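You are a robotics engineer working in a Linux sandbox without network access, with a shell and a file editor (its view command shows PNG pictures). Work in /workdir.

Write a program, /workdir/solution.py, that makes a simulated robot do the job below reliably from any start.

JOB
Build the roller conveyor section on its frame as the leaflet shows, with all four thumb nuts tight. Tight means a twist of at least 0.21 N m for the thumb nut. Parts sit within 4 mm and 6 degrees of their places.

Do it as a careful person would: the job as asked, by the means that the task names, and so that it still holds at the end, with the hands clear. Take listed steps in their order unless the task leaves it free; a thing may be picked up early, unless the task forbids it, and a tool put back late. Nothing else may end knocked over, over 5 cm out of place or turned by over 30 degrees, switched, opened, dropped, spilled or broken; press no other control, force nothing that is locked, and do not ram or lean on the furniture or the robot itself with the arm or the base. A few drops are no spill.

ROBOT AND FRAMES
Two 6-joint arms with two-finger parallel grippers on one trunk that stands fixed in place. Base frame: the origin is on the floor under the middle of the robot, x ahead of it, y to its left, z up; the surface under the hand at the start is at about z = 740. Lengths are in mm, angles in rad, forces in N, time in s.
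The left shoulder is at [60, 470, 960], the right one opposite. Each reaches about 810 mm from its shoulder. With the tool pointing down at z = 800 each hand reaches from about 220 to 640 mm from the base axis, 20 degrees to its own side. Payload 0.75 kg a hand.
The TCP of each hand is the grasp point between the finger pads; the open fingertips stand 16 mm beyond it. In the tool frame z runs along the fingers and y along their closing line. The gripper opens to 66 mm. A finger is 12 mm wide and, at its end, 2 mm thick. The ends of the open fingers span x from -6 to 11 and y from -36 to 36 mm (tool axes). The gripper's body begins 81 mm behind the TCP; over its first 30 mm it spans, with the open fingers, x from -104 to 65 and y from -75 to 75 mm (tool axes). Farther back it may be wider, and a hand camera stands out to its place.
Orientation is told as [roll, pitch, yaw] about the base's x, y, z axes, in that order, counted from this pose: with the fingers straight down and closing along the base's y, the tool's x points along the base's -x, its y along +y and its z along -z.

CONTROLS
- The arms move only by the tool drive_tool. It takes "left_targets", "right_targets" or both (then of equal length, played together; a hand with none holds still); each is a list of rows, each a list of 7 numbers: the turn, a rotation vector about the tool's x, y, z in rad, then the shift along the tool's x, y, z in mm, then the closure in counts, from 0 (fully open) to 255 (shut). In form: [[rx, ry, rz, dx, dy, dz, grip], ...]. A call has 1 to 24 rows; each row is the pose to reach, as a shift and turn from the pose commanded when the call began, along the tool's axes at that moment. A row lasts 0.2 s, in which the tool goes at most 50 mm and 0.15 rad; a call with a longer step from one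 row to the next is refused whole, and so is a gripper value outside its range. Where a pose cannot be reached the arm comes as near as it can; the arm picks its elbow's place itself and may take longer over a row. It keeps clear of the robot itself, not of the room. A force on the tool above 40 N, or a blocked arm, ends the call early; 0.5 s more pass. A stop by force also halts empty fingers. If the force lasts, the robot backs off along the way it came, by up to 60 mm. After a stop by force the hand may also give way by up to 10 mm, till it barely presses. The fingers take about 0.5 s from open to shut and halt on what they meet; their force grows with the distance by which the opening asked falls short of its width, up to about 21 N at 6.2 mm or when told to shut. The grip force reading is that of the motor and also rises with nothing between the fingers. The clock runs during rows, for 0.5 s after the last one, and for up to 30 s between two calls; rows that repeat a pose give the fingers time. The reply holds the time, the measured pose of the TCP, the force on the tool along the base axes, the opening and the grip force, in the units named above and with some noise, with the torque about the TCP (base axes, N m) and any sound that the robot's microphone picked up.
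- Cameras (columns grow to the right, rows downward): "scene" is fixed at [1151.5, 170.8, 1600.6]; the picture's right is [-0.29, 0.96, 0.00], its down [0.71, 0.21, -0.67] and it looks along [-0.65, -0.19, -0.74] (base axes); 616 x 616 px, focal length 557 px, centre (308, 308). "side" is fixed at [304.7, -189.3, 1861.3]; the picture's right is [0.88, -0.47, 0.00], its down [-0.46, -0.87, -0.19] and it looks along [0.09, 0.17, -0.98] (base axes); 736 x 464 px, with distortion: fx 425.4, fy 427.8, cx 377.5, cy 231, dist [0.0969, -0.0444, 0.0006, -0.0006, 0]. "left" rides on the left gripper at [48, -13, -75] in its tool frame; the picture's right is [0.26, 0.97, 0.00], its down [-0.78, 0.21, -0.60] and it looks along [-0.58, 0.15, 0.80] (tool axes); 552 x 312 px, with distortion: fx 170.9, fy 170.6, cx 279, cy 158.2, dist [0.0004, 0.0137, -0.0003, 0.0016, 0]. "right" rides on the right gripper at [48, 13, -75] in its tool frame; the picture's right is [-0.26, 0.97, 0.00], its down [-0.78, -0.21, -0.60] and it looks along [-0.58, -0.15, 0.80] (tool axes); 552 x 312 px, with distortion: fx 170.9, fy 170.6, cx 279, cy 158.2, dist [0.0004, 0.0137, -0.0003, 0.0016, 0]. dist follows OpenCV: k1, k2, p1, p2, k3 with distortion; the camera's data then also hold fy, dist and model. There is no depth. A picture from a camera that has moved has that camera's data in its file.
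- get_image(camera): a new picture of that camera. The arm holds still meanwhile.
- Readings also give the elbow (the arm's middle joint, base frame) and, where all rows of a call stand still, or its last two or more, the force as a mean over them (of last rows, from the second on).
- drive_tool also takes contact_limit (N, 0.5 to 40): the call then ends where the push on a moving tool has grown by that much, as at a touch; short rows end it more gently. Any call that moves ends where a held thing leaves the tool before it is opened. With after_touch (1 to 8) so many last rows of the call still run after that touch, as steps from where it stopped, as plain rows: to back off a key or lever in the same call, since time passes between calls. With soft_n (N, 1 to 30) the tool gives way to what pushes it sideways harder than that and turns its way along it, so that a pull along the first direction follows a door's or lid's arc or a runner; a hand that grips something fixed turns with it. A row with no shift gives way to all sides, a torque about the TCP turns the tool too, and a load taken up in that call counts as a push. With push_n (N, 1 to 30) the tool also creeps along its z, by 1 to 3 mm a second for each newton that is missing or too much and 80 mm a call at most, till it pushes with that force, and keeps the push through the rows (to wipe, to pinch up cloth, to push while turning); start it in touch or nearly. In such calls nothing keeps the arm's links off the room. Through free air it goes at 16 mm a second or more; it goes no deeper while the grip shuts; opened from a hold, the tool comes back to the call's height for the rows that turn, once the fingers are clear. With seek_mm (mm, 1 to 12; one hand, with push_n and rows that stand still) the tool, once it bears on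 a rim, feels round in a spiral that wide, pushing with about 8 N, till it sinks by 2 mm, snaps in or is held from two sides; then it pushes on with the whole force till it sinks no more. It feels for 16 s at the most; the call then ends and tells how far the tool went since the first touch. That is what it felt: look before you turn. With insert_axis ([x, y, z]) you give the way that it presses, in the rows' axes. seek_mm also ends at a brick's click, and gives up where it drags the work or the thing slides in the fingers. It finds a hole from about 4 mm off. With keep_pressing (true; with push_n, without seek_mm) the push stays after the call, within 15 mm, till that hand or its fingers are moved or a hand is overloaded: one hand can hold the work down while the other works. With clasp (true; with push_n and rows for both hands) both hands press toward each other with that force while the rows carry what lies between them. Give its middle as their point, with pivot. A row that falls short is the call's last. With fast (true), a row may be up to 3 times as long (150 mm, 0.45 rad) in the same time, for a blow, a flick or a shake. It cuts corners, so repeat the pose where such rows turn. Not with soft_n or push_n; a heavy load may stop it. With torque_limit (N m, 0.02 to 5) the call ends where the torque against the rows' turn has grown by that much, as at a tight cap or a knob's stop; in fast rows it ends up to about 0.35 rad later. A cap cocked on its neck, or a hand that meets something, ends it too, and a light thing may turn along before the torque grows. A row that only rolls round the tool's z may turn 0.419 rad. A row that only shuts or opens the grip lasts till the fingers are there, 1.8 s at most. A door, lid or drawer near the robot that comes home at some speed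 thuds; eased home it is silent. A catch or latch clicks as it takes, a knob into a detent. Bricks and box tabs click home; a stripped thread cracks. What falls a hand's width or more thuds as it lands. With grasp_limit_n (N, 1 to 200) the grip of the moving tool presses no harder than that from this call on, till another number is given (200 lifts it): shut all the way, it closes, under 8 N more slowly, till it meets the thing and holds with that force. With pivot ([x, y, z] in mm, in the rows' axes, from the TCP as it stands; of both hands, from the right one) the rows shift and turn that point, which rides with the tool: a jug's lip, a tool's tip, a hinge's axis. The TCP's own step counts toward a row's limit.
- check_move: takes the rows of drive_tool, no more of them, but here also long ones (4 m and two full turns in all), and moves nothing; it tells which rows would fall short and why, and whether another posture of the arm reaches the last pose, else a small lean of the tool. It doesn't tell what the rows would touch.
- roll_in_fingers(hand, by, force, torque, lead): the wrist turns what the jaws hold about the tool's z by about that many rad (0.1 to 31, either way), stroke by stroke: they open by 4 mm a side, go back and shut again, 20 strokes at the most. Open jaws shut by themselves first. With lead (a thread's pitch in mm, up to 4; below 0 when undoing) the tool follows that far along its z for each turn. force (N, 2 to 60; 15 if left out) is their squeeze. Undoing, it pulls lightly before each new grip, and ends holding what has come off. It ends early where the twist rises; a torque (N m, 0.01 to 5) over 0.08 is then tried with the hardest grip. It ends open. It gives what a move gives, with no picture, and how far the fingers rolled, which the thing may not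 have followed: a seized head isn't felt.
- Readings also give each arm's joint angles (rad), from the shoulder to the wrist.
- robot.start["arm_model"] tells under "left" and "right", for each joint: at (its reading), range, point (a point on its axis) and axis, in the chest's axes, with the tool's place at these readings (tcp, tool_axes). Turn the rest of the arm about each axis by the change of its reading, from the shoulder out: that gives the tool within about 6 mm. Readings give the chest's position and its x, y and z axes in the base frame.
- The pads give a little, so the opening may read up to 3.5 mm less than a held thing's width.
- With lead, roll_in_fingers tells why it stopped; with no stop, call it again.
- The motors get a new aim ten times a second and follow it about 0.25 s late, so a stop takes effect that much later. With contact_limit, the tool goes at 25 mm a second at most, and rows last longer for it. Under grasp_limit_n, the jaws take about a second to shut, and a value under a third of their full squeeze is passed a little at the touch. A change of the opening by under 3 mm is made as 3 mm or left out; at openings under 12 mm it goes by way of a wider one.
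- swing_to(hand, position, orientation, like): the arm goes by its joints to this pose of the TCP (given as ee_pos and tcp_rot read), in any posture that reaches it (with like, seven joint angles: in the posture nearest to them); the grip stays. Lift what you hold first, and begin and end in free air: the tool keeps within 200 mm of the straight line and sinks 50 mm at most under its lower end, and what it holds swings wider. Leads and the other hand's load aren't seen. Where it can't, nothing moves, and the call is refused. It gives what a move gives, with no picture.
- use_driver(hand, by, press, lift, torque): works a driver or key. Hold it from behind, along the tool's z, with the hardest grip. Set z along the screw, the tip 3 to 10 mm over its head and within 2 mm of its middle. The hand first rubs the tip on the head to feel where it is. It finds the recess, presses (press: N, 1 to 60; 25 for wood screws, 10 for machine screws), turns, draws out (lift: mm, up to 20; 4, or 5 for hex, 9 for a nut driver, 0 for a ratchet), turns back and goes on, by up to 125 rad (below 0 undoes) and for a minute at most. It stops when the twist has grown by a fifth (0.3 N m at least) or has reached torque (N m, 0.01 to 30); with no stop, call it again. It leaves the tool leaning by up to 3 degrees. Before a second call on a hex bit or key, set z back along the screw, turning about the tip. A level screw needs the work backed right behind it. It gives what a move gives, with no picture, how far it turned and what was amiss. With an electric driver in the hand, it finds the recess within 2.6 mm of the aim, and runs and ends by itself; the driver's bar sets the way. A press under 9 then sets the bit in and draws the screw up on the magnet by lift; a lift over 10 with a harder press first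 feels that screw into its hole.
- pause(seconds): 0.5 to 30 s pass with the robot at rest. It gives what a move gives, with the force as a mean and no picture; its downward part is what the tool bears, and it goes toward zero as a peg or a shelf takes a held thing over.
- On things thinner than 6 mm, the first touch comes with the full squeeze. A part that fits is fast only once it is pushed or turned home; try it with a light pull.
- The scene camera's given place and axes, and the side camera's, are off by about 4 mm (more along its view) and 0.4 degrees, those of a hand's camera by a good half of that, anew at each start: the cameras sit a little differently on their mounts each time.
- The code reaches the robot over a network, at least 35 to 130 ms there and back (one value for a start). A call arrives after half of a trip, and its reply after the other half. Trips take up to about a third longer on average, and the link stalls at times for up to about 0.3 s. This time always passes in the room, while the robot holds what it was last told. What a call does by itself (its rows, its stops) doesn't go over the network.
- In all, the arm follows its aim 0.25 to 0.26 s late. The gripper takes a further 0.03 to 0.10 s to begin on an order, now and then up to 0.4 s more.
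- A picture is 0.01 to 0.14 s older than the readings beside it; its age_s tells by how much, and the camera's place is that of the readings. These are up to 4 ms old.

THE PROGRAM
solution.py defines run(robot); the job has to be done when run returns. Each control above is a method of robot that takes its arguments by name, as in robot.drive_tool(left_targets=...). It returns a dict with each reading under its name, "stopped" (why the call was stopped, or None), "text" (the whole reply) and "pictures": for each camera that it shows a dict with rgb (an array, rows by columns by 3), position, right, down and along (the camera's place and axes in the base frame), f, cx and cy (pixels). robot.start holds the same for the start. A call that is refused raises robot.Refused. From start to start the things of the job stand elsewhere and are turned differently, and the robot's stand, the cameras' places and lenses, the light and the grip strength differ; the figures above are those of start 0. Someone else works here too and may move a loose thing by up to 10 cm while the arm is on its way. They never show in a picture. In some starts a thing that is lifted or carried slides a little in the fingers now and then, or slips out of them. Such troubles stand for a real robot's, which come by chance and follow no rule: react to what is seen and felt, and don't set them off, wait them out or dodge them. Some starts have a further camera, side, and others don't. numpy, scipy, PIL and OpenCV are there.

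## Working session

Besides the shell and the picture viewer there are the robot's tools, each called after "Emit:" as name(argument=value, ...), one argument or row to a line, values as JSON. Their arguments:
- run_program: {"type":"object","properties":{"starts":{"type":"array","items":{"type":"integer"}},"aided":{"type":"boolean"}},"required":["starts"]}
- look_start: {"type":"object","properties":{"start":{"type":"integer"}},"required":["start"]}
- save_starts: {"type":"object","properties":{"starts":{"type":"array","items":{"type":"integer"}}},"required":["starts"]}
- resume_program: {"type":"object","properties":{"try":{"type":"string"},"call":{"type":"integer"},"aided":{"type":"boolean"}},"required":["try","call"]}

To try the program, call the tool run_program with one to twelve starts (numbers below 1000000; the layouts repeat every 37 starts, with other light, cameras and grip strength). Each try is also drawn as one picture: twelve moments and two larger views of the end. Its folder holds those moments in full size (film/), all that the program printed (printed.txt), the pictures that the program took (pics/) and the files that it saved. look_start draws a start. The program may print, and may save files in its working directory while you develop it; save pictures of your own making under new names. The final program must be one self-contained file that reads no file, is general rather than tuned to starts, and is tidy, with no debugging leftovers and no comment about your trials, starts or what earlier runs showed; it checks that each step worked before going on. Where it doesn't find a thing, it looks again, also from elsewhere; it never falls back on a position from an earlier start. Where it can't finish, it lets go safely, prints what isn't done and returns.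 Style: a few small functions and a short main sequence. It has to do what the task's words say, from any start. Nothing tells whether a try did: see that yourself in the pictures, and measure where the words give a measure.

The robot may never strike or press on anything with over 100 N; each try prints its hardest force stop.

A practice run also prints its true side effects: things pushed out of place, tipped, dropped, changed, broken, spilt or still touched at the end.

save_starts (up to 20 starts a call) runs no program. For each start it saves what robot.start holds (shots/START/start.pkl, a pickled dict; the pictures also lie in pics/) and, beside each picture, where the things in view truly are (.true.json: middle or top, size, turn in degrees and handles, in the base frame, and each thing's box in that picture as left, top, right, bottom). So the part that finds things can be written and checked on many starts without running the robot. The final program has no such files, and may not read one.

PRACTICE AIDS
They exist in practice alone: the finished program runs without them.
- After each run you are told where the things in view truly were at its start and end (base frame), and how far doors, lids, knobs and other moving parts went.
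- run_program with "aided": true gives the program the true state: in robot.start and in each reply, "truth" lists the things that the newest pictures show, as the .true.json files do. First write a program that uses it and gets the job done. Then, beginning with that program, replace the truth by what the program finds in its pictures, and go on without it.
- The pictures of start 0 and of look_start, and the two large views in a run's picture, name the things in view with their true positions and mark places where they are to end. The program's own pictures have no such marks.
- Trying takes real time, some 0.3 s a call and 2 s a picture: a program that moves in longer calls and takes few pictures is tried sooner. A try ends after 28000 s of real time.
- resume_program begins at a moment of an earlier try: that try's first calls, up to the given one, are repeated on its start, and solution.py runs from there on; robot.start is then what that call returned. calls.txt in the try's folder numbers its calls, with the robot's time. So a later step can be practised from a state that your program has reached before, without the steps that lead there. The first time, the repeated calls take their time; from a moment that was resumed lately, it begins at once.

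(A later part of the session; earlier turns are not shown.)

```bash
cd /workdir; cat src/e_find.py src/f_calib.py src/g_cell.py src/h_plan.py
```

```text
# ---------------------------------------------------------------- finding things

def poses_around(pose, xs, ys, yaws):
    """The pose, shifted along its own x and y and turned about its z in all the given ways."""
    shifts = grid(xs, ys, [0]) @ pose[:3, :3].T
    poses = np.repeat([pose @ turn(2, yaw) for yaw in yaws], len(shifts), axis=0)
    poses[:, :3, 3] += np.tile(shifts, (len(yaws), 1))
    return poses


def steps(reach, stride):
    return stride * np.arange(-round(reach / stride), round(reach / stride) + 1)


def colour_share(view, points, colour, others):
    """Of the points that are in sight, the share that has a colour; and the share that is in sight."""
    if not len(points):
        return 1.0, 0.0
    pixels = view.project(points)
    seen = view.sees(pixels)
    for other in others:
        local = inverse(other.pose)
        seen &= ~other.hides(apply(local, points), apply(local, view.pose[:3, 3]))
    return (colour(*sample(view.rgb, pixels[None])[0].T)[seen].mean() if seen.any() else 1.0), seen.mean()


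def candidates(view, kind):
    """Parts of a kind that the picture's colours suggest on the table top, the likeliest first."""
    cell, eye = (2.0 if kind is Nut else 3.0), view.pose[:3, 3]
    xs, ys = np.meshgrid(eye[0] + steps(450, cell), eye[1] + steps(450, cell), indexing='ij')
    coloured, chart, seen = view.coloured(kind.colour), 1, True
    for height in kind.heights:
        pixels = view.project(np.dstack([xs, ys, np.full_like(xs, TABLE + height)]))
        chart, seen = np.minimum(chart, sample(coloured, pixels)), seen & view.sees(pixels)
    chart = np.where(seen, chart, 0.4).astype(np.float32)
    u, v = np.meshgrid(*[steps(kind.size[0] / 2 + 14, cell)] * 2, indexing='ij')
    yaws = [0] if kind is Nut else np.linspace(0, np.pi, int(kind.size[0] / 4.6), endpoint=False)
    scores = np.array([cv2.filter2D(chart, -1, kind.footprint(u * np.cos(a) + v * np.sin(a), v * np.cos(a) - u * np.sin(a)))
                       for a in yaws])
    best, found = scores.max(0), []
    peaks = np.argwhere((best > 0.6) & (best == cv2.dilate(best, np.ones((7, 7)))))
    for i, j in sorted(peaks, key=lambda peak: -best[tuple(peak)])[:200]:
        part = kind(flat(xs[i, j], ys[i, j], yaws[scores[:, i, j].argmax()], TABLE + kind.rest))
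        if all(other.distance(part.place[None])[0] > 8 for other in found):
            found.append(part)
    return found


def refit(view, part, others, search=0, spread=(1e-3, 1e-3, 0.1, 5, 5, 0.5)):
    """Fits a part to the picture within `search` mm of where it is thought to be. Tells how well it shows, 0 to 1."""
    others = [other for other in others if other is not part]
    seen, edges_at = inverse(view.pose) @ part.pose, part.edges_in(view, others)
    if search and len(edges_at(seen)):
        yaws = [0] if isinstance(part, Nut) else steps(search, 1.5) * 1.5 / part.size[0]
        poses = poses_around(seen, steps(search, 1.5), steps(search, 1.5), yaws)
        seen = view.best_match(poses, edges_at(seen), 0.6, part.marks(inverse(seen)[:3, 3]))
    seen, information, share, _ = view.fit(seen, edges_at, spread, (2.5, 2, 1.5, 1.5))
    part.pose = view.pose @ seen
    part.doubt = np.sqrt(np.diag(np.linalg.inv(information))[3:5].max())
    marks = [colour_share(view, apply(part.pose, points), colour, others) for points, colour in part.marks(inverse(seen)[:3, 3])]
    return share * np.prod([mark[0] for mark in marks]) * (marks[0][1] > 0.25)


def on_table(view, part, frame):
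    """Whether the table top shows around both ends of a part, and the part does not reach into the frame."""
    ends = [colour_share(view, apply(part.pose, circle([x, 0, -part.rest], 2, 30, 16)[:, :3]), is_table, [frame, part])
            for x in (-part.size[0] / 2, part.size[0] / 2)]
    return all(share > 0.25 for share, _ in ends) and frame.distance(part.spine()).min() > 8


def parts_in(view, kind, frame):
    """The loose parts of a kind that a picture shows, each with the quality of its sighting."""
    found = [part for part in candidates(view, kind) if on_table(view, part, frame)][:kind.count + 4]
    for part in found:
        part.quality = refit(view, part, [frame], 9) * on_table(view, part, frame) / (1 + (part.doubt / part.leeway) ** 4)
    return [part for part in found if part.quality > 0.3]

# ---------------------------------------------------------------- what the robot knows of its cell

class Calibration:
    """Finds both arms' errors and the frame's place from all sightings of the frame."""
    FLOOR = np.diag(np.repeat([0.0005, 0.15], 3) ** 2)

    def __init__(self, arms, frame):
        self.arms, self.frame = arms, frame
        self.places = np.array([[*frame.place[:2], yaw_of(frame.pose)]])
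        self.spreads = [np.array([60, 60, 0.2])]
        self.first_guess = self.places[0].copy()
        self.sightings = []

    def loosen(self, by):
        """From now on the frame may lie that many mm from where it was."""
        self.places = np.vstack([self.places, [*self.frame.place[:2], yaw_of(self.frame.pose)]])
        self.spreads.append(by * np.array([1, 1, 1 / 200]))

    def add(self, arm, seen, information):
        root = np.linalg.cholesky(np.linalg.inv(2 * np.linalg.inv(information) + self.FLOOR)).T
        self.sightings.append((arm, arm.joints, seen, root, len(self.places) - 1))
        for _ in range(3):
            self.improve()
        self.frame.pose = flat(*self.places[-1])

    def improve(self):
        size, count = len(ERROR_SPREAD), self.places.size
        links = np.eye(count) - np.eye(count, k=-3)
        prior = np.zeros((2 * size + count,) * 2)
        prior[:-count, :-count] = np.diag(np.tile(1 / ERROR_SPREAD, 2))
        prior[-count:, -count:] = links / np.concatenate(self.spreads)[:, None]
        state = np.r_[self.arms[0].errors, self.arms[1].errors, (self.places - self.first_guess).ravel()]
        slopes, misses = [], []
        for arm, joints, seen, root, epoch in self.sightings:
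            frame, (camera, twists) = flat(*self.places[epoch]), arm.camera(joints)
            slope, first = np.zeros((6, len(state))), size * self.arms.index(arm)
            slope[:, first:first + size] = -twists_in(frame, twists).T
            first = 2 * size + 3 * epoch
            slope[3:5, first:first + 2], slope[2, first + 2] = frame[:2, :2].T, 1
            slopes.append(root @ slope)
            misses.append(root @ step_between(camera @ seen, frame))
        slopes, misses, weights = np.array(slopes), np.array(misses), np.ones(len(misses))
        for _ in range(4):
            rows = np.vstack([prior, *(slopes * weights[:, None, None])])
            step = -np.linalg.solve(rows.T @ rows, rows.T @ np.r_[prior @ state, (misses * weights[:, None]).ravel()])
            weights = (1 + ((misses + slopes @ step) ** 2).sum(1) / 20) ** -0.5
        self.arms[0].errors += step[:size]
        self.arms[1].errors += step[size:2 * size]
        self.places += step[2 * size:].reshape(-1, 3)



class Cell:
    """The arms, the frame, the parts and the bare places of the table, as the hand cameras have shown them."""
    CHART = grid(np.arange(200, 900, 10), np.arange(-700, 701, 10), [TABLE])

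    def __init__(self, robot):
        self.robot = robot
        self.arms = [Arm(robot, 'left'), Arm(robot, 'right')]
        self.frame = Frame(flat(520, 20, 0))
        self.calibration = None
        self.parts = []
        self.fixtures = [Fixture(at(0, 0, 810), (376, 1220, 52))]      # the robot's own plate
        self.bare = np.zeros(len(self.CHART), bool)

    @property
    def things(self):
        return [self.frame] + self.parts + self.fixtures

    def loose(self, kind=Part):
        return [part for part in self.parts if isinstance(part, kind) and part.seat is None]

    def make_way(self, arm):
        for other in self.arms:
            if other is not arm and not other.parked and not other.held:
                other.rise()
                other.park()

    def picture(self, arm):
        self.carry_along()
        view = View(self.robot.get_image(camera=arm.name)['pictures'][arm.name], arm.eye(arm.pose))
        view.hands = [Hand(other.pose) for other in self.arms if other is not arm and other.held]
        mask_fingers(view, arm.pose, arm.width)
        return view

    def fit_frame(self, view, search):
        """Fits the frame where it is expected and, if that suits the picture better, up to `search` mm from there."""
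        seen, edges_at = inverse(view.pose) @ self.frame.pose, self.frame.edges_in(view, self.parts + view.hands)
        spread, stride = np.repeat([0.01 + min(search, 40) / 1000, 3 + min(search, 40) / 3], 3), 6 if search > 20 else 2
        reaches = (7, 7, 5, 4, 3, 2.5, 2, 2) if search > 20 else (4, 3, 2.5, 2, 2)
        fit = view.fit(seen, edges_at, spread, reaches)
        if search and len(edges_at(seen)):
            poses = poses_around(seen, steps(search, stride), steps(search, stride), steps(search / 300, stride / 200))
            other = view.fit(view.best_match(poses, edges_at(seen), stride / 4, self.frame.marks()), edges_at, spread, reaches)
            if other.count > 1.04 * fit.count + 4:
                return other
        return fit

    def look(self, arm, search=0):
        """Takes a picture. Where the frame shows, it improves the calibration and the frame's place."""
        view = self.picture(arm)
        seen, information, share, count = self.fit_frame(view, search)
        view.shows_frame = share > 0.6 and count > (80 if search > 20 else 50 if search else 30)
        if view.shows_frame:
            if not self.calibration:
                pose = view.pose @ seen
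                self.frame.pose = flat(*pose[:2, 3], yaw_of(pose))
                self.calibration = Calibration(self.arms, self.frame)
            self.calibration.add(arm, seen, information)
            view.pose = arm.eye(arm.pose)
            self.carry_along()
        return view

    def set_frame(self, pose):
        self.frame.pose = pose
        for part in self.parts:
            if part.seat is not None:
                part.pose = pose @ part.seat

    def carry_along(self):
        """Brings the poses of the parts on the frame and in the hands up to date."""
        self.set_frame(self.frame.pose)
        for arm in self.arms:
            if arm.held:
                arm.held.pose = arm.pose @ arm.grip

    def other(self, arm):
        return self.arms[arm is self.arms[0]]

    def look_from(self, arm, position, target, yaw, search=0):
        """Looks at a point from as near to a position as the arm can get."""
        self.make_way(arm)
        position, inward = np.array(position, float), np.r_[330, 400 * arm.side, position[2]] - position
        for share in np.arange(0, 1, 0.03):
            pose = at(*position + share * inward) @ turn(2, yaw) @ DOWN
            ahead, wanted = pose[:3, :3] @ [-0.26, 0.12 * arm.side, 0.96], target - arm.eye(pose)[:3, 3]
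            pose[:3, :3] = cv2.Rodrigues(np.cross(ahead, wanted / np.linalg.norm(wanted)))[0] @ pose[:3, :3]
            if arm.solve(pose) is not None:
                break
        arm.travel(arm.raised(pose, pose[2, 3]))
        return self.look(arm, search)

    def find_frame(self):
        """Looks for the frame from high up, from one place after another."""
        for (y, yaw), arm in itertools.product(((120, 0), (250, -0.7), (0, 0.5)), self.arms):
            x = self.frame.place[0]
            if self.look_from(arm, (x - 170, y * arm.side, 1060), self.frame.place, yaw * arm.side, 150).shows_frame:
                return
        raise Trouble('the frame was not found')

    def sight_frame(self, arm, doubt):
        """Measures the frame's place anew when it may have moved by some mm. Returns the picture."""
        self.calibration.loosen(doubt)
        for x, y, z, yaw in ((-130, 70, 220, 0), (-60, 180, 220, -1.2)):
            middle = self.frame.place
            view = self.look_from(arm, middle + [x, y * arm.side, z], middle + [0, 0, 30], yaw * arm.side, 4 + doubt)
            if view.shows_frame:
                return view
        raise Trouble('the frame is not where it was')

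    def calibrate(self, arm):
        """Looks at the frame from all round, at first from far off."""
        k, shown = arm.side, 0
        for x, y, z, yaw in ((-170, 100, 300, 0), (-60, 230, 220, -1.4), (-150, 60, 170, 0.7), (-20, 120, 260, -2.2),
                             (-100, 150, 140, -0.7), (-200, 380, 190, -0.6)):
            middle = self.frame.place
            shown += self.look_from(arm, middle + [x, y * k, z], middle + [0, 20 * k, 30], yaw * k, 48 if shown < 2 else 8).shows_frame
        if shown < 4:
            raise Trouble(f'the {arm.name} camera did not show the frame often enough')

    def survey(self, arm, kinds, shift=(0, 0)):
        """Looks over the arm's half of the table for loose parts and bare places."""
        k, found = arm.side, []
        for x, y, ahead, yaw in ((-170, 60, 30, 0), (-50, 100, 150, 0), (-30, 330, 0, -1.4), (0, 330, 120, 0), (-130, 350, 40, 0)):
            below = self.home[:3, 3] + [x + shift[0], y * k + shift[1], 0]
            view = self.look_from(arm, below + [0, 0, 320], below + [ahead, 0, 0], yaw * k)
            pixels = view.project(self.CHART)
            self.bare |= view.sees(pixels) & (sample(view.coloured(is_table), pixels[None])[0] > 0.9)
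            found += [part for kind in kinds for part in parts_in(view, kind, self.frame)]
        return found

    def take_stock(self, kinds=KINDS):
        """Finds the loose parts of these kinds anew, and looks from other places while any is missing."""
        self.parts = [part for part in self.parts if part not in self.loose(tuple(kinds))]
        for shift in ((0, 0), (70, 60), (-60, -60)):
            found = [part for arm in self.arms for part in self.survey(arm, kinds, shift)]
            for part in sorted(found, key=lambda part: -part.quality):
                room = all(other.distance(part.spine()).min() > 5 for other in self.parts)
                if room and self.missing(type(part)):
                    self.parts.append(part)
            if not any(map(self.missing, kinds)):
                return
        raise Trouble('not found: ' + ', '.join(kind.name for kind in kinds if self.missing(kind)))

    def missing(self, kind):
        return kind.count - sum(isinstance(part, kind) for part in self.parts)

    @property
    def table_edge(self):
        """Where the table begins in front of the robot."""
        xs, counts = np.unique(self.CHART[self.bare & (abs(self.CHART[:, 1]) < 450), 0], return_counts=True)
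        return xs[counts > 20].min() - 5

    def explore(self):
        for arm in self.arms:
            arm.park()
        self.find_frame()
        for arm in self.arms:
            self.calibrate(arm)
        self.home = self.frame.pose.copy()
        self.take_stock()
        self.cradles = [part.pose for part in self.loose(Roller)]
        self.stands = [Fixture(flat(*part.place[:2], yaw_of(part.pose), TABLE + part.stand[2] / 2), part.stand)
                       for part in self.parts if part.stand]
        self.fixtures += self.stands


# ---------------------------------------------------------------- planning grasps

PAD = at(3.5, 0, 8)       # where the pads bear, in the tool's axes
LEANS = [0, 7, -7, 14, -14, 20, -20, 25, 30, 35, 40, 45, 50]
PLAYS = [16, 12, 9, 7]    # how much wider than a part the fingers may open


def grip_of(part, lean, offset):
    """A part's pose in the tool's axes. A positive lean lowers the camera's side of the hand."""
    return PAD @ DOWN @ turn(1, np.radians(lean)) @ at(-offset[0], 0, -offset[1] - part.pinch)


def clearance(things, floor, arm, tool, opening):
    """How near the hand comes to things, or to a floor, which the fingertips may brush."""
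    points = apply(tool, hand_points(opening, arm.side))
    near = [thing for thing in things if thing.distance(tool[None, :3, 3])[0] < 210]
    return min([points[:, 2].min() - floor + 5] + [thing.distance(points).min() for thing in near])


def strain(arm, tools, lift):
    """How awkward poses are for an arm that also has to rise above them; infinite if not safely in reach."""
    low = tools.copy()
    low[:, :2, 3] += (tools - arm.shoulder)[:, :2, 3] / 150
    joints, in_reach = arm.solve_all(np.vstack([at(z=-4) @ low, at(z=lift) @ low]))
    low, high = np.split(joints, 2)
    cost = 23 * (1 + tools[:, 2, 2]) + (low[:, 5] / 2.2) ** 4 + (0.75 / np.minimum(low, high)[:, 2]) ** 3 + (0.4 / low[:, 4]) ** 2
    return np.where(np.all(np.split(in_reach, 2), 0), cost, np.inf)


def best_spin(cell, arm, part, pose, grip):
    """The cost of holding a part at a pose, and the spin of the part that leaves the arm least strain and most room."""
    things, tools = [thing for thing in cell.things if thing is not part], pose @ np.array(part.spins) @ inverse(grip)
    best, best_spin = np.inf, None
    for cost, index in sorted(zip(strain(arm, tools, part.entry + 14), itertools.count())):
        if cost < best:
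            room = clearance(things, pose[2, 3] - part.size[2] / 2, arm, tools[index], part.size[1] + PLAYS[-1])
            cost += max(0, 8 - room) ** 2 / 5
            if room > 0 and cost < best:
                best, best_spin = cost, part.spins[index]
    return best, best_spin


def best_opening(cell, arm, part, tool):
    """The opening that leaves the fingers most room between a part and its neighbours."""
    things = [thing for thing in cell.things if thing is not part]
    return part.size[1] + max(PLAYS, key=lambda play: min(play / 2, 1 + clearance(things, 0, arm, tool, part.size[1] + play)))


def plan_carry(cell, part, start, goal, upright=False):
    """The best way to carry a part from one pose to another: cost, arm and grip."""
    best, leans = (np.inf, None, None), [0] if upright else [lean for lean in LEANS if lean <= part.steepest]
    for lean, offset, arm in itertools.product(leans, part.offsets, cell.arms):
        cost, grip = (offset[0] / 12) ** 2 + offset[1], grip_of(part, lean, offset)
        for pose in (start, goal):
            if cost < best[0]:
                cost += best_spin(cell, arm, part, pose, grip)[0]
        if cost < best[0]:
            best = cost, arm, grip
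    return best
```

```bash
cd /workdir; cat src/i_handle.py src/j_shift.py src/k_fit.py src/l_job.py src/m_main.py; cat exp1.py hooks.py build.sh solution.py
```

```text
# ---------------------------------------------------------------- picking and placing

HELD_SPREAD = (0.01, 0.1, 0.012, 4, 0.8, 3)
VIEWS_DIFFER = np.diag(np.repeat([0.003, 0.5], 3) ** 2)


def descend(arm, pose):
    """Goes down through what should be free air."""
    arm.move(pose, stride=8, learn=False)
    if arm.pose[2, 3] > pose[2, 3] + 12:
        raise Trouble(f'the {arm.name} hand met something on its way down')


def holds(arm, width):
    return width - 5 < arm.width < width + 3


def sight(cell, arm, part, tool):
    """Measures a part's place from just above the tool pose that will take it."""
    vantage = tool @ at(np.clip(part.size[0] / 2 - 25, 0, 85), 0, -60)
    cell.make_way(arm)
    arm.rise()
    arm.opening = OPEN
    arm.travel(arm.raised(vantage, part.place[2] + part.pinch + 85))
    view, before = cell.look(arm), part.pose
    part.quality = refit(view, part, cell.things, 4.5, (1e-3, 1e-3, 0.015, 2, 2, 0.5))
    LOG('sight', part.name, '%.2f' % part.quality, step_between(before, part.pose))
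    if part.quality < 0.4:
        part.pose = before
        raise Trouble(f'the {part.name} is not where it was')


def pick(cell, arm, part, grip):
    """Takes a part and lifts it clear."""
    spin = best_spin(cell, arm, part, part.pose, grip)[1]
    sight(cell, arm, part, part.pose @ spin @ inverse(grip))
    tool = part.pose @ spin @ inverse(grip)
    arm.opening = best_opening(cell, arm, part, tool)
    arm.move(arm.raised(tool @ at(z=-50), tool[2, 3] + 50))
    arm.move(tool @ at(z=-30), stride=8)
    arm.settle(tool @ at(z=-30), 1.0)
    descend(arm, tool)
    arm.settle(tool, 1.0)
    arm.set_fingers(0)
    if not holds(arm, part.size[1]):
        raise Trouble(f'the fingers missed the {part.name}')
    part.origin = part.pose if part.seat is None else part.origin
    arm.held, arm.grip, part.seat = part, inverse(arm.pose) @ part.pose @ spin, None
    arm.grip[:3, :3], arm.grip[1, 3] = grip[:3, :3], 0
    arm.move(at(z=part.entry + 12) @ tool, stride=8, learn=False)


def fit_slipped(view, arm):
    """Fits a held part that may have slid or tipped between the pads."""
    part = arm.held
    seen, edges_at, pads = inverse(view.pose) @ part.pose, part.edges_in(view, view.hands), inverse(arm.grip) @ PAD
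    fit = view.fit(seen, edges_at, HELD_SPREAD, (3, 2.5, 2, 1.5, 1.5))
    if not len(edges_at(seen)):
        return fit
    slips = [pads @ at(x, 0, z) @ turn(1, tip) @ inverse(pads) for x, z, tip in grid(steps(15, 1.5), steps(12, 1.5), steps(0.3, 0.03))]
    slid = view.best_match(seen @ np.array(slips), edges_at(seen), 0.8, part.marks(inverse(seen)[:3, 3]))
    other = view.fit(slid, edges_at, HELD_SPREAD, (2.5, 2, 1.5, 1.5))
    LOG('slip?', fit[2:], other[2:], step_between(seen, fit.pose), step_between(fit.pose, other.pose))
    return other if other.count > 1.15 * fit.count + 2 else fit


def see_held(cell, arm):
    """Measures how the part sits in the hand. All but a nut also need the other hand's view from the side."""
    part, other, views = arm.held, cell.other(arm), []
    cell.carry_along()
    if not isinstance(part, Nut):
        cell.calibration.loosen(1)
        views.append(cell.look_from(other, part.place + [-40, 190 * other.side, 120], part.place - [0, 0, 15], -0.8 * other.side, 6))
    views.append(cell.look(arm))
    if not holds(arm, part.size[1]):
        raise Trouble(f'the {part.name} has slipped from the fingers')
    fit = fit_slipped(views[0], arm)
    pose, spread = views[0].pose @ fit.pose, np.linalg.inv(2 * np.linalg.inv(fit.information) + VIEWS_DIFFER)
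    if isinstance(part, Nut) and np.linalg.norm(step_between(part.pose, pose)[:3]) < 0.12:
        pose[:3, :3], spread = part.pose[:3, :3], (1e-3, 1e-3, 1e-3, 3, 1, 1.5)
    own = views[-1].fit(inverse(views[-1].pose) @ pose, part.edges_in(views[-1], []), spread, (3, 2.5, 2, 1.5))
    LOG('held', own[2:], step_between(part.pose, views[-1].pose @ own.pose), np.sqrt(np.diag(np.linalg.inv(own.information))))
    arm.grip = inverse(arm.pose) @ views[-1].pose @ own.pose


def let_go(arm, opening):
    """Takes the pressure off, opens the fingers and draws them straight back."""
    arm.held = None
    arm.relax()
    arm.set_fingers(opening)
    back = arm.pose @ at(z=-40)
    arm.move(arm.raised(back, back[2, 3]), stride=10, learn=False)


def put_down(cell, arm, goal):
    """Lays the held part on the table or on its stand."""
    part = arm.held
    spin = best_spin(cell, arm, part, goal, arm.grip)[1]
    if spin is None:
        raise Trouble(f'the {part.name} cannot be put down there')
    arm.travel(at(z=35) @ goal @ spin @ inverse(arm.grip))
    see_held(cell, arm)
    tool = goal @ spin @ inverse(arm.grip)
    arm.settle(at(z=25) @ tool, 1.2)
    arm.move(at(z=-4) @ tool, stride=6, learn=False)
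    if not holds(arm, part.size[1]):
        raise Trouble(f'the {part.name} has slipped from the fingers')
    pose = arm.pose @ arm.grip
    part.pose = flat(*pose[:2, 3], yaw_of(pose), goal[2, 3])
    let_go(arm, best_opening(cell, arm, part, arm.pose))


def move_part(cell, part, goals, dearest=np.inf):
    """Carries a loose part to the first of some poses that one arm can take it to. Tells whether it did."""
    for goal in goals:
        cost, arm, grip = plan_carry(cell, part, part.pose, goal)
        if cost < dearest:
            LOG('move', part.name, part.place, goal[:3, 3], arm.name, cost)
            pick(cell, arm, part, grip)
            put_down(cell, arm, goal)
            return True
    return False


# ---------------------------------------------------------------- sliding the frame

def rail_grip(arm):
    """The tool's pose, in the frame's axes, on its own end of the near rail."""
    return at(-88.5, 168.5 * arm.side, 45) @ turn(2, -arm.side * np.pi / 2) @ turn(1, -0.38) @ DOWN @ inverse(PAD)


def way_is_clear(cell, goal):
    """Whether the frame can slide straight to a pose without touching anything."""
    sweep = [Fixture(cell.frame.pose + share * (goal - cell.frame.pose), (2 * RAIL_OUTSIDE, 2 * RAIL_END, 2 * RAIL_TOP))
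             for share in np.linspace(0.2, 1, 9)]
    margins = [(stand, 5) for stand in cell.stands] + [(part, 18 if isinstance(part, Roller) else 8) for part in cell.loose()]
    return all(frame.distance(thing.rim()).min() > margin for thing, margin in margins for frame in sweep)


def move_both(cell, poses):
    """Moves the two hands together along straight lines."""
    ways = [step_between(arm.pose, pose) for arm, pose in zip(cell.arms, poses)]
    count = min(22, 2 + int(max(np.linalg.norm(way[3:]) for way in ways) / 6))
    paths = [[arm.reach(arm.pose @ from_step(way * (k + 1) / count)) for k in range(count)] for arm, way in zip(cell.arms, ways)]
    reply = cell.robot.drive_tool(**{arm.name + '_targets': arm.rows(arm.aims(path + path[-1:])) for arm, path in zip(cell.arms, paths)})
    for arm in cell.arms:
        arm.read(reply)
        if reply['stopped']:
            arm.lose_aim()
    if reply['stopped']:
        raise Trouble(f"the arms were stopped: {reply['stopped']}")


def take_frame(cell):
    """Grips the near rail at both ends. Returns each tool's pose in the frame's axes."""
    cell.sight_frame(cell.arms[0].parked and cell.arms[1] or cell.arms[0], 2)
    for arm in cell.arms:
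        arm.rise()
        arm.opening, tool = OPEN, cell.frame.pose @ rail_grip(arm)
        arm.travel(arm.raised(tool, tool[2, 3] + 70))
        cell.look(arm, 6)
    for arm in cell.arms:
        tool = cell.frame.pose @ rail_grip(arm)
        arm.move(tool @ at(z=-25))
        arm.settle(tool @ at(z=-25), 1.0)
        descend(arm, tool)
        arm.settle(tool, 1.0)
        arm.set_fingers(0)
        if not 27 < arm.width < 45:
            raise Trouble('the fingers missed the rail')
    return [inverse(cell.frame.pose) @ arm.pose for arm in cell.arms]


def felt_frame(cell, grips):
    """The frame's pose as the two hands on it tell."""
    (left, right), (on_left, on_right) = [arm.pose[:2, 3] for arm in cell.arms], [grip[:2, 3] for grip in grips]
    yaw = wrapped(np.arctan2(*(left - right)[::-1]) - np.arctan2(*(on_left - on_right)[::-1]))
    return flat(*(left + right) / 2, yaw) @ at(*-(on_left + on_right) / 2)


def slide_frame(cell, goal):
    """Slides the frame over the table with both hands."""
    grips, aim = take_frame(cell), goal
    for _ in range(4):
        move_both(cell, [aim @ grip for grip in grips])
        cell.frame.pose = felt_frame(cell, grips)
        miss = step_between(cell.frame.pose, goal)
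        LOG('slide', goal[:2, 3], miss, [arm.width for arm in cell.arms])
        if np.linalg.norm(miss * [0, 0, 200, 1, 1, 0]) < 1.5:
            break
        aim = aim @ from_step(0.6 * miss)
    move_both(cell, [arm.pose for arm in cell.arms])
    for arm in cell.arms:
        let_go(arm, OPEN)
    cell.sight_frame(cell.arms[0], 12)


# ---------------------------------------------------------------- fitting parts to the frame

TIGHT = 0.21              # N m
PITCH, THREAD = 1.25, 7.5
STROKE = 2.75             # how far the wrist rolls to either side


def over_seat(cell, arm, seat, height):
    return at(z=height) @ cell.frame.pose @ seat @ inverse(arm.grip)


def off_seat(cell, arm, seat):
    """How far the held part is from a seat: sideways, and upwards."""
    miss = (arm.pose @ arm.grip - cell.frame.pose @ seat)[:3, 3]
    return np.hypot(*miss[:2]), miss[2]


def line_up(cell, arm, seat):
    """Brings the held part to just above where it will meet the frame."""
    height = arm.held.entry + 8
    arm.move(over_seat(cell, arm, seat, height + 14), stride=8)
    see_held(cell, arm)
    arm.move(over_seat(cell, arm, seat, height), stride=8)
    arm.settle(over_seat(cell, arm, seat, height), 0.7)
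    LOG('line', off_seat(cell, arm, seat), arm.joints[2])


def lower_into(cell, arm, seat):
    """Lowers the held part by stages and feels round where it catches. Tells whether it went home."""
    entry = arm.held.entry
    for height in np.linspace(entry - 8, -5, int(entry / 10) + 1):
        arm.move(over_seat(cell, arm, seat, height), stride=3, learn=False)
        LOG('lower', height, off_seat(cell, arm, seat))
        if off_seat(cell, arm, seat)[1] > max(height + 6, 2.5):
            arm.seek()
            LOG('seek', off_seat(cell, arm, seat))
            break
    aside, above = off_seat(cell, arm, seat)
    return aside < 5 and above < 3 and holds(arm, arm.held.size[1])


def centre_on_nut(cell, arm, seat, height):
    spin = turn(2, yaw_of(inverse(cell.frame.pose @ seat) @ arm.pose @ arm.grip))
    arm.settle(over_seat(cell, arm, seat @ spin, height), 0.9)


def run_down(cell, arm, seat):
    """Sets the held nut on its stud and spins it, stroke by stroke, till it bears on the bar. Tells whether it did."""
    arm.move(over_seat(cell, arm, seat, 3), stride=2, learn=False)
    aside, above = off_seat(cell, arm, seat)
    LOG('nut on', aside, above)
    if aside > 2 or above > 9.5:
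        return False
    turned, idle = 0.0, [0.0]
    for _ in range(10):
        start = arm.wrist
        stopped = arm.roll(STROKE - start, torque_limit=0.15)
        turned += arm.wrist - start
        LOG('stroke', turned, arm.twist, arm.width, off_seat(cell, arm, seat), bool(stopped))
        if not holds(arm, arm.held.size[1]):
            raise Trouble('the thumb nut has slipped from the fingers')
        if stopped and turned > 25:
            arm.idle_twist = np.median(idle)
            return True
        idle.append(arm.twist)
        take_anew(cell, arm, seat, -STROKE, max(THREAD - PITCH * turned / (2 * np.pi), 0))
    return False


def take_anew(cell, arm, seat, wrist, height):
    """Opens the fingers a little, rolls the hand back and takes the nut on its stud again."""
    arm.relax()
    arm.set_fingers(arm.held.size[1] + 8)
    arm.roll(wrist - arm.wrist)
    arm.grip = grip_of(arm.held, 0, arm.held.offsets[0])
    centre_on_nut(cell, arm, seat, height)
    arm.set_fingers(0)


def tighten(cell, arm, seat):
    """Turns the nut on by small steps till the twist is well over what is asked."""
    take_anew(cell, arm, seat, -1, 0)
    twists = [0.0]
    for _ in range(30):
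        arm.roll(0.04)
        twists.append(arm.twist - arm.idle_twist)
        if np.mean(twists[-3:]) > 1.6 * TIGHT:
            break
    LOG('tighten', np.array(twists), arm.idle_twist)
    if np.mean(twists[-3:]) < 1.15 * TIGHT:
        raise Trouble('a thumb nut does not get tight')


def lies_in_seat(cell, view, part):
    """Whether a picture shows a part in its seat."""
    part.pose = cell.frame.pose @ part.seat
    part.quality = refit(view, part, cell.things, 0, (0.02, 0.02, 0.03, 2, 2, 2))
    miss = step_between(cell.frame.pose @ part.seat, part.pose)
    LOG('seated', part.name, '%.2f' % part.quality, miss, cell.frame.place[:2])
    part.pose = cell.frame.pose @ part.seat
    return part.quality > 0.35 and np.linalg.norm(miss[3:]) < 4


def put_in_frame(cell, arm, seat):
    """Puts the held part into its seat, lets go and looks whether it lies there."""
    part = arm.held
    for attempt in range(4):
        spin = best_spin(cell, arm, part, cell.frame.pose @ seat, arm.grip)[1]
        if spin is None:
            raise Trouble(f'the {part.name} sits too far askew in the fingers')
        arm.travel(arm.raised(over_seat(cell, arm, seat @ spin, 0), TABLE + seat[2, 3] + part.pinch + part.entry + 45))
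        line_up(cell, arm, seat @ spin)
        if (run_down if isinstance(part, Nut) else lower_into)(cell, arm, seat @ spin):
            break
        arm.move(at(z=part.entry + 15 - off_seat(cell, arm, seat)[1]) @ arm.pose, stride=5, learn=False)
        cell.sight_frame(arm, 4)
    else:
        raise Trouble(f'the {part.name} does not go into its place')
    if isinstance(part, Nut):
        tighten(cell, arm, seat)
    part.seat = seat
    let_go(arm, best_opening(cell, arm, part, arm.pose))
    arm.opening = OPEN
    lies_in_seat(cell, cell.sight_frame(arm, 3), part)


# ---------------------------------------------------------------- the job

EASY, AWKWARD = 4, 12     # costs of a carry


def slot(number):
    return at(0, SLOTS[number - 1], 40)


# What goes where, in the leaflet's order; a roller for a far slot may change hands in a nearer one.
STEPS = ([(SteelRoller, 'slot 5', slot(5), slot(3))] + [(SteelRoller, f'slot {k}', slot(k), None) for k in (3, 2, 1)]
         + [(BrakeRoller, 'slot 6', slot(6), slot(4)), (BrakeRoller, 'slot 4', slot(4), None)]
         + [(EndStop, 'its channel', at(0, CHANNEL, 51), None)]
         + [(Bar, name, at(x, 0, 56) @ turn(2, np.pi / 2), None) for name, x in (('the near rail', -STUD_X), ('the far rail', STUD_X))]
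         + [(Nut, f'the stud at {x:+.0f}, {y:+.0f}', at(x, y, 72.5), None)
            for x, y in grid([-STUD_X, STUD_X], [-STUD_Y, STUD_Y])[[0, 2, 1, 3]]])


def occupant(cell, seat):
    return next((part for part in cell.parts if part.seat is not None and np.allclose(part.seat, seat)), None)


def nut_is_ready(cell, nut, arm):
    """Whether a nut lies clear of where the frame will go, and handy for an arm."""
    return arm.side * nut.place[1] > 300 and best_spin(cell, arm, nut, nut.pose, grip_of(nut, 0, nut.offsets[0]))[0] < 3


def nut_places(cell, nut, arm):
    """Bare places for a nut: the best ones beside an arm, then those on the way there."""
    inland = cv2.erode(cell.bare.reshape(-1, 141).astype(np.uint8), np.ones((7, 7)), borderValue=0).ravel() > 0
    spots = cell.CHART[inland] + [0, 0, nut.rest]
    room = np.min([thing.distance(spots) for thing in cell.things if thing is not nut], 0)
    stretches = [np.hypot(*(spots - other.shoulder[:3, 3]).T[:2]) for other in cell.arms]
    beside = abs(stretches[cell.arms.index(arm)] - 380) / 5 + abs(spots[:, 1]) / 20 + 1000 * (arm.side * spots[:, 1] < 330)
    between = np.max(stretches, 0) / 5
    return [at(*spot) for cost in (beside, between) for spot in spots[np.argsort(cost - np.minimum(room, 70))[:3]]]


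def ready_nuts(cell, due):
    """Lays each nut beside the arm that will fit it. Till they are due, those behind the frame may stay."""
    hands = [cell.arms[int(seat[1, 3] < 0)] for kind, _, seat, _ in left_to_do(cell) if kind is Nut]
    nuts = sorted(cell.loose(Nut), key=lambda nut: nut.place[1])
    for nut, arm in sorted(zip(nuts, sorted(hands, key=lambda arm: arm.side)), key=lambda pair: -pair[0].place[1] * pair[1].side):
        for _ in range(2):
            if (due or nut.place[0] < cell.home[0, 3] + RAIL_OUTSIDE + 20) and not nut_is_ready(cell, nut, arm):
                move_part(cell, nut, nut_places(cell, nut, arm))


def plan_fit(cell, part, seat, station):
    """The best way to carry a part to a seat if the frame stood at a station: cost, arm and grip."""
    pose = cell.frame.pose
    cell.set_frame(station)
    plan = plan_carry(cell, part, part.pose, station @ seat, isinstance(part, Nut))
    cell.set_frame(pose)
    return plan


def best_station(cell, part, seat):
    """The cost of fitting a part, and where the frame should stand for it; None if it may stay."""
    best = plan_fit(cell, part, seat, cell.frame.pose)[0], None
    if best[0] > EASY:
        stations = [flat(max(cell.table_edge + 75, 385), y, 0) for y in steps(120, 6)]
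        clear = [station for station in stations if way_is_clear(cell, station)]
        for station in {id(station): station for station in (min(clear, key=lambda station: abs(station[1, 3] - y), default=None)
                                                              for y in (0, -45, 45, -90, 90))}.values():
            cost = np.inf if station is None else plan_fit(cell, part, seat, station)[0] + 1.5 + abs(station[1, 3]) / 90
            if cost < best[0]:
                best = cost, station
    return best


def make_room(cell, part):
    """Moves the roller that crowds another to an empty cradle."""
    crowding = [other for other in cell.loose(Roller) if other is not part and other.distance(part.place[None])[0] < 45]
    empty = [pose for pose in cell.cradles if all(other.distance(pose[None, :3, 3])[0] > 15 for other in cell.loose())]
    empty = [pose for pose in empty if part.distance(pose[None, :3, 3])[0] > 60]
    if crowding and empty:
        move_part(cell, min(crowding, key=lambda other: other.place[0]), sorted(empty, key=lambda pose: pose[0, 3]))


def fit_part(cell, kind, seat, halfway):
    """Brings a part of a kind to a seat, sliding the frame nearer first if that helps."""
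    part = halfway is not None and occupant(cell, halfway)
    if not part:
        part = min(cell.loose(kind), key=lambda part: part.distance((cell.frame.pose @ seat)[None, :3, 3])[0]
                   + 1000 * (kind is Nut and part.place[1] * seat[1, 3] < 0))
    cost, station = best_station(cell, part, seat)
    if cost > AWKWARD and part.seat is None and halfway is not None:
        return fit_part(cell, kind, halfway, None)
    if cost > AWKWARD and isinstance(part, Roller) and part.seat is None:
        make_room(cell, part)
        cost, station = best_station(cell, part, seat)
    if station is not None:
        slide_frame(cell, station)
    cost, arm, grip = plan_fit(cell, part, seat, cell.frame.pose)
    if not arm:
        raise Trouble(f'no arm can bring the {part.name} to its place')
    LOG('FIT', part.name, seat[:2, 3], arm.name, '%.1f' % cost, np.degrees(np.arcsin(grip[2, 0])), grip[:3, 3])
    pick(cell, arm, part, grip)
    put_in_frame(cell, arm, seat)


def left_to_do(cell):
    return [step for step in STEPS if not occupant(cell, step[2])]


def build(cell):
    while left_to_do(cell):
        kind, _, seat, halfway = left_to_do(cell)[0]
        ready_nuts(cell, kind is Nut)
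        fit_part(cell, kind, seat, halfway)
        CHECKPOINT(cell)
    slide_frame(cell, cell.home)
    for arm in cell.arms:
        arm.rise()
        arm.park()


def free_hands(cell):
    """Puts back what a hand still holds, and lifts both hands clear."""
    for arm in cell.arms:
        if arm.held and holds(arm, arm.held.size[1]):
            put_down(cell, arm, arm.held.origin)
        elif arm.opening == 0:
            let_go(arm, min(arm.width + 12, OPEN))
    for arm in cell.arms:
        arm.rise()


def run(robot):
    cell = Cell(robot)
    cell.explore()
    CHECKPOINT(cell)
    finish(cell)


def finish(cell):
    try:
        build(cell)
    except Trouble as trouble:
        print('Not done:', trouble)
from hooks import *
RESUME='033_start4/s408.pkl'
def run(robot):
    robot=Spy(robot); log=open('log.txt','w')
    def fmt(v):
        if isinstance(v,(float,np.floating)): return '%.2f'%v
        if isinstance(v,(tuple,list)): return '('+' '.join(map(fmt,v))+')'
        if isinstance(v,np.ndarray) and v.shape==(6,): return str((v*[57.3,57.3,57.3,1,1,1]).round(1))
        return str(v)
    conv.LOG=lambda *a: print(robot.n,*map(fmt,a),file=log,flush=True); robot.log=conv.LOG
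    conv.CHECKPOINT=lambda cell: dump(cell,'s%d.pkl'%robot.n)
    film=Film(robot); t=time.process_time()
    try:
        if RESUME: finish(restore(robot,'/workdir/runs/'+RESUME))
        else: conv.run(robot)
    finally: film.flush(); print('calls',robot.n,'cpu %.0f'%(time.process_time()-t))
"""dev hooks"""
import conv, pickle, time, numpy as np, cv2, os, sys
from conv import *
np.set_printoptions(precision=2,suppress=True,linewidth=170)
class Spy:
    def __init__(s,robot): s.r=robot; s.start=robot.start; s.Refused=robot.Refused; s.n=0; s.F=[]; s.last=robot.start; s.truth=robot.start.get('truth'); s.log=print
    def __getattr__(s,k):
        f=getattr(s.r,k)
        def g(**kw):
            s.__dict__.get("before",int)(); s.n+=1; r=f(**kw); s.last={**s.last,**r}
            if k=='drive_tool':
                for h in('left','right'):
                    if h+'_targets' in kw: s.F.append((r[h+'_joint angles'][3],np.linalg.norm(r[h+'_wrist_force'])))
            if r.get('truth'): s.truth=r['truth']
            if r.get('stopped'): s.log('STOP',k,r['stopped'][:90])
            for l in r['text'].split('\n'):
                if 'sound' in l.lower() or 'hear' in l.lower(): s.log('SOUND',l[:150])
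            return r
        return g
def overlay(v,things,k=2):
    im=cv2.resize((v.rgb*(.6+.4*v.usable[...,None])+(1-v.usable[...,None])*[0,25,0]).clip(0,255).astype(np.uint8)[:,:,::-1],None,fx=k,fy=k,interpolation=cv2.INTER_CUBIC)
    for t in things:
        if not hasattr(t,'edges'): continue
        T=inverse(v.pose)@t.pose; E=t.edges_in(v,things)(T)
        if len(E):
            uv,n,ok=v.outline(T,E)
            for u in uv[ok]: cv2.circle(im,tuple(((u+.5)*k*16-8).astype(int)),14,(255,0,255) if isinstance(t,Frame) else (0,255,0),-1,cv2.LINE_AA,4)
    return im
def dump(cell,name):
    r=cell.robot; cell.robot=None
    for a in cell.arms: a.robot=None
    pickle.dump((cell,r.n),open(name,'wb')); cell.robot=r
    for a in cell.arms: a.robot=r
def restore(robot,path):
    cell,n=pickle.load(open(path,'rb')); cell.robot=robot; robot.n=n
    for a in cell.arms: a.robot=robot
    return cell
class Film:
    """keeps an overlay of each picture, drawn just before the next robot call"""
    def __init__(s,robot):
        s.ims=[]; s.v=None; orig=Cell.picture; ff=Cell.fit_frame
        def pic(c,arm):
            s.flush(); s.cell=c; s.v=orig(c,arm); s.n=robot.n; s.seen=None; return s.v
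        def fit(c,v,*a):
            r=ff(c,v,*a); s.seen=r; return r
        Cell.picture=pic; Cell.fit_frame=fit; robot.before=s.flush
    def flush(s):
        if s.v is None: return
        c=s.cell; F=Frame(s.v.pose@s.seen[0] if s.seen else c.frame.pose)
        c.carry_along(); im=overlay(s.v,[F]+c.parts+s.v.hands,1.45); cv2.putText(im,'%d'%s.n+(' %.2f/%d'%s.seen[2:] if s.seen else ''),(5,20),0,.6,(255,255,255),2); s.v=None
        cv2.imwrite('o%04d.jpg'%s.n,im)

def forces(robot):
    F=np.array(robot.F); print('force by elbow',[(lo,round(F[m,1].max())) for lo,hi in zip((0,.5,.6,.7,.8,1,1.5),(.5,.6,.7,.8,1,1.5,4)) if (m:=(F[:,0]>=lo)&(F[:,0]<hi)).any()])
def patch(cell):
    c=cell.calibration; c.sightings=[(a,j,s@at(z=-2),r,e) for a,j,s,r,e in c.sightings]
    for _ in range(3): c.improve()
    cell.frame.pose=flat(*c.places[-1])
def brief(r):
    keep=[l for l in r['text'].split('\n') if not any(k in l for k in ('left_','chest','_elbow','joint angles','tcp_rot','ee_pos'))]
    return ' | '.join(keep)
#!/bin/bash
cd /workdir; cat src/[a-y]_*.py > conv.py
import sys
sys.path.insert(0,'/workdir')
from exp1 import run
```

```bash
cd /workdir; grep -v -e stroke -e lower runs/034_start4/log.txt | tail -40; ls runs/034_start4 | head -30; sed -n 835,915p runs/034_start4/calls.txt
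```

```text
486 slide [430. -90.] [ 0.   0.  -0.1  0.4 -1.1  0. ] (32.90 32.90)
498 FIT guide bar [89.  0.] right 18.2 7.00 [-31.74   0.    16.36]
502 sight guide bar 0.99 [-0.   0.  -0.1  0.   0.7  0.2]
517 slip? (0.97 107) (0.96 106) [-0.1  0.3 -0.2 -0.5  0.2 -0.9] [-0.  -0.   0.  -0.1 -0.1 -0.2]
517 held (1.00 74) [-0.1 -0.2 -0.1  0.5 -0.2 -0.4] [0.6 0.1 0.  0.5 0.1 0.2]
526 line (0.93 31.26) 0.94
536 seated guide bar 0.97 [-1.   0.2 -0.2 -0.4  0.2  0.5] [428.98 -88.46]
536 FIT thumb nut [ -89. -110.] right 2.2 0.00 [ 0.   0.  11.5]
539 sight thumb nut 0.81 [ 0.   0.   0.  -0.8  0.1 -0. ]
549 slip? (0.56 35) (0.53 33) [ 0.   3.5  0.   0.3 -0.  -1. ] [ 0.   1.1 -0.  -0.4  0.1  0.3]
549 held (0.55 34) [-0.   0.   0.   0.9 -0.1 -1.3] [0.1 0.1 0.1 0.5 0.2 0.7]
551 line (0.52 18.24) 1.91
552 nut on 1.29 6.19
595 STOP drive_tool stopped in row 6 (right hand): the torque grew by the amount asked; the commanded pose is 
614 tighten [0.   0.23 0.2  0.21 0.26 0.33 0.32 0.4 ] 0.02
620 seated thumb nut 0.88 [ 0.1  0.1  0.   0.2 -0.4 -0.4] [428.37 -89.38]
620 FIT thumb nut [  89. -110.] right 2.3 0.00 [ 0.   0.  11.5]
623 sight thumb nut 0.74 [ 0.   0.   0.  -0.8  0.2 -0. ]
649 slip? (0.48 30) (0.53 33) [-0.1  0.9 -0.   1.3 -0.1 -0.1] [ 0.1  3.2  0.   0.  -0.  -0.1]
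649 held (0.48 30) [-0.   0.   0.   1.5 -0.1 -0.4] [0.1 0.1 0.1 0.6 0.2 0.8]
658 line (2.11 16.35) 1.17
659 nut on 0.82 6.06
718 STOP drive_tool stopped in row 6 (right hand): the torque grew by the amount asked; the commanded pose is 
733 tighten [0.   0.38 0.33 0.3 ] 0.01
739 seated thumb nut 0.89 [-0.  -0.2  0.   0.3 -0.1  0.6] [428.44 -89.57]
739 FIT thumb nut [-89. 110.] left 2.2 0.00 [ 0.   0.  11.5]
743 sight thumb nut 0.94 [ 0.  -0.   0.  -1.6 -0.3 -0. ]
757 slip? (0.62 39) (0.63 39) [-0.   1.6  0.   0.6  0.  -1.2] [-0.   0.7  0.  -0.2 -0.   0.2]
757 held (0.60 38) [ 0.   0.   0.   0.9  0.1 -1.6] [0.1 0.1 0.1 0.5 0.2 0.7]
762 line (0.23 17.03) 1.17
763 nut on 0.83 5.74
818 STOP drive_tool stopped in row 10 (left hand): the torque grew by the amount asked; the commanded pose is 
836 tighten [0.   0.2  0.26 0.27 0.33 0.34 0.42] 0.04
844 seated thumb nut 0.72 [ 0.4  0.1  0.  -0.3 -1.2 -0.4] [428.74 -89.32]
873 slide [430.   6.] [ 0.   0.  -0.1  2.5  5.5  0. ] (32.90 41.90)
874 slide [430.   6.] [ 0.   0.  -0.   1.8  2.2  0. ] (32.90 41.90)
875 slide [430.   6.] [0.  0.  0.1 1.6 1.4 0. ] (32.90 41.90)
876 slide [430.   6.] [0.  0.  0.1 1.4 1.  0. ] (32.90 41.90)
890 FIT thumb nut [ 89. 110.] left 3.8 0.00 [ 0.   0.  11.5]
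893 sight thumb nut 0.88 [-0.   0.   0.  -0.9 -0.3 -0.1]
calls.txt
film
film.png
log.txt
o0412.jpg
o0423.jpg
o0424.jpg
o0437.jpg
o0440.jpg
o0452.jpg
o0453.jpg
o0464.jpg
o0466.jpg
o0469.jpg
o0472.jpg
o0498.jpg
o0502.jpg
o0516.jpg
o0517.jpg
o0536.jpg
o0539.jpg
o0549.jpg
o0620.jpg
o0623.jpg
o0649.jpg
o0739.jpg
o0743.jpg
o0757.jpg
o0842.jpg
o0844.jpg
835 1386.5 s drive_tool
836 1387.3 s drive_tool
837 1388.4 s drive_tool
838 1390.6 s drive_tool
839 1392.5 s drive_tool
840 1393.7 s drive_tool
841 1395.5 s drive_tool
842 1395.7 s get_image
843 1399.7 s drive_tool
844 1399.8 s get_image
845 1403.9 s drive_tool
846 1404.0 s get_image
847 1408.0 s drive_tool
848 1408.1 s get_image
849 1410.0 s drive_tool
850 1411.4 s drive_tool
851 1411.6 s get_image
852 1416.5 s drive_tool
853 1417.9 s drive_tool
854 1418.0 s get_image
855 1419.8 s drive_tool
856 1420.8 s drive_tool
857 1421.8 s drive_tool
858 1422.8 s drive_tool
859 1424.5 s drive_tool
860 1426.1 s drive_tool
861 1427.4 s drive_tool
862 1428.4 s drive_tool
863 1429.4 s drive_tool
864 1430.5 s drive_tool
865 1431.5 s drive_tool
866 1432.5 s drive_tool
867 1433.6 s drive_tool
868 1434.6 s drive_tool
869 1435.7 s drive_tool
870 1437.3 s drive_tool
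871 1438.3 s drive_tool
872 1439.8 s drive_tool
873 1444.1 s drive_tool
874 1445.5 s drive_tool
875 1447.0 s drive_tool
876 1448.4 s drive_tool
877 1449.8 s drive_tool
878 1450.8 s drive_tool
879 1452.6 s drive_tool
880 1454.5 s drive_tool
881 1455.5 s drive_tool
882 1456.9 s drive_tool
883 1458.8 s drive_tool
884 1460.6 s drive_tool
885 1462.3 s swing_to
886 1463.9 s drive_tool
887 1468.4 s drive_tool
888 1468.5 s get_image
889 1472.7 s drive_tool
890 1472.8 s get_image
891 1477.6 s drive_tool
892 1479.3 s drive_tool
893 1479.4 s get_image
894 1480.7 s drive_tool
895 1482.2 s drive_tool
896 1483.2 s drive_tool
897 1484.2 s drive_tool
898 1485.3 s drive_tool
899 1486.3 s drive_tool
900 1487.4 s drive_tool
901 1488.4 s drive_tool
902 1489.4 s drive_tool
903 1490.5 s drive_tool
904 1492.1 s drive_tool
905 1493.1 s drive_tool
906 1494.2 s drive_tool
907 1495.2 s drive_tool
908 1496.2 s drive_tool
909 1497.3 s drive_tool
910 1498.3 s drive_tool
911 1499.4 s drive_tool
912 1500.4 s drive_tool
913 1501.8 s drive_tool
```

```bash
cd /workdir; grep -h -o "stopped in row.*" -r runs/0*/printed.txt | cut -c1-400 | sort | uniq -c | sort -rn | head -8; cat ed.py; cat sheet.py
```

```text
      4 stopped in row 2 (right hand): it sank and bears again, or is held from two sides; the commanded pose is now the measured one
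      3 stopped in row 2 (right hand): it sank and bears again, or is held from two sides; the commanded pose is now the measured one ]
      1 stopped in row 6 (right hand): the torque grew by the amount asked; the commanded pose is now the measured one ]
      1 stopped in row 6 (right hand): the torque grew by the amount asked; the commanded pose is now the measured one
      1 stopped in row 3 (left hand): the force on the tool passed its limit at 40 N (the readings are from after the stop); the commanded pose is now the measured one ]
      1 stopped in row 3 (left hand): the force on the tool passed its limit at 40 N (the readings are from after the stop); the commanded pose is now the measured one
def sub(p,*pairs):
    p='/workdir/src/'+p; s=open(p).read()
    for a,b in pairs:
        assert s.count(a)==1,(p,a,s.count(a)); s=s.replace(a,b)
    open(p,'w').write(s)
def func(p,name,new):
    """replace a whole def (top-level or method)"""
    import re
    p='/workdir/src/'+p; L=open(p).read().split('\n')
    i=[k for k,l in enumerate(L) if re.match(r'\s*def %s\('%name,l)]; assert len(i)==1,(name,i); i=i[0]
    ind=len(L[i])-len(L[i].lstrip()); j=i+1
    while j<len(L) and (not L[j].strip() or len(L[j])-len(L[j].lstrip())>ind): j+=1
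    while not L[j-1].strip(): j-=1
    if not new:
        while j<len(L)-1 and not L[j].strip(): j+=1
    L[i:j]=new.strip('\n').split('\n') if new else []
    open(p,'w').write('\n'.join(L))
import sys,glob,cv2,numpy as np
d=sorted(glob.glob('/workdir/runs/%s*'%sys.argv[1]))[-1]; fs=sorted(glob.glob(d+'/o*.jpg')); a=[int(x) for x in sys.argv[2:]]
lo,n=a[0],(a[1] if len(a)>1 else 6)
fs=[f for f in fs if int(f[-8:-4])>=lo][:n] if len(a)<3 else [f for f in fs if int(f[-8:-4]) in a]
ims=[cv2.imread(f) for f in fs]
if len(ims)%2: ims.append(ims[0]*0)
cv2.imwrite('/workdir/v/g.png',np.vstack([np.hstack(ims[i:i+2]) for i in range(0,len(ims),2)]))
```

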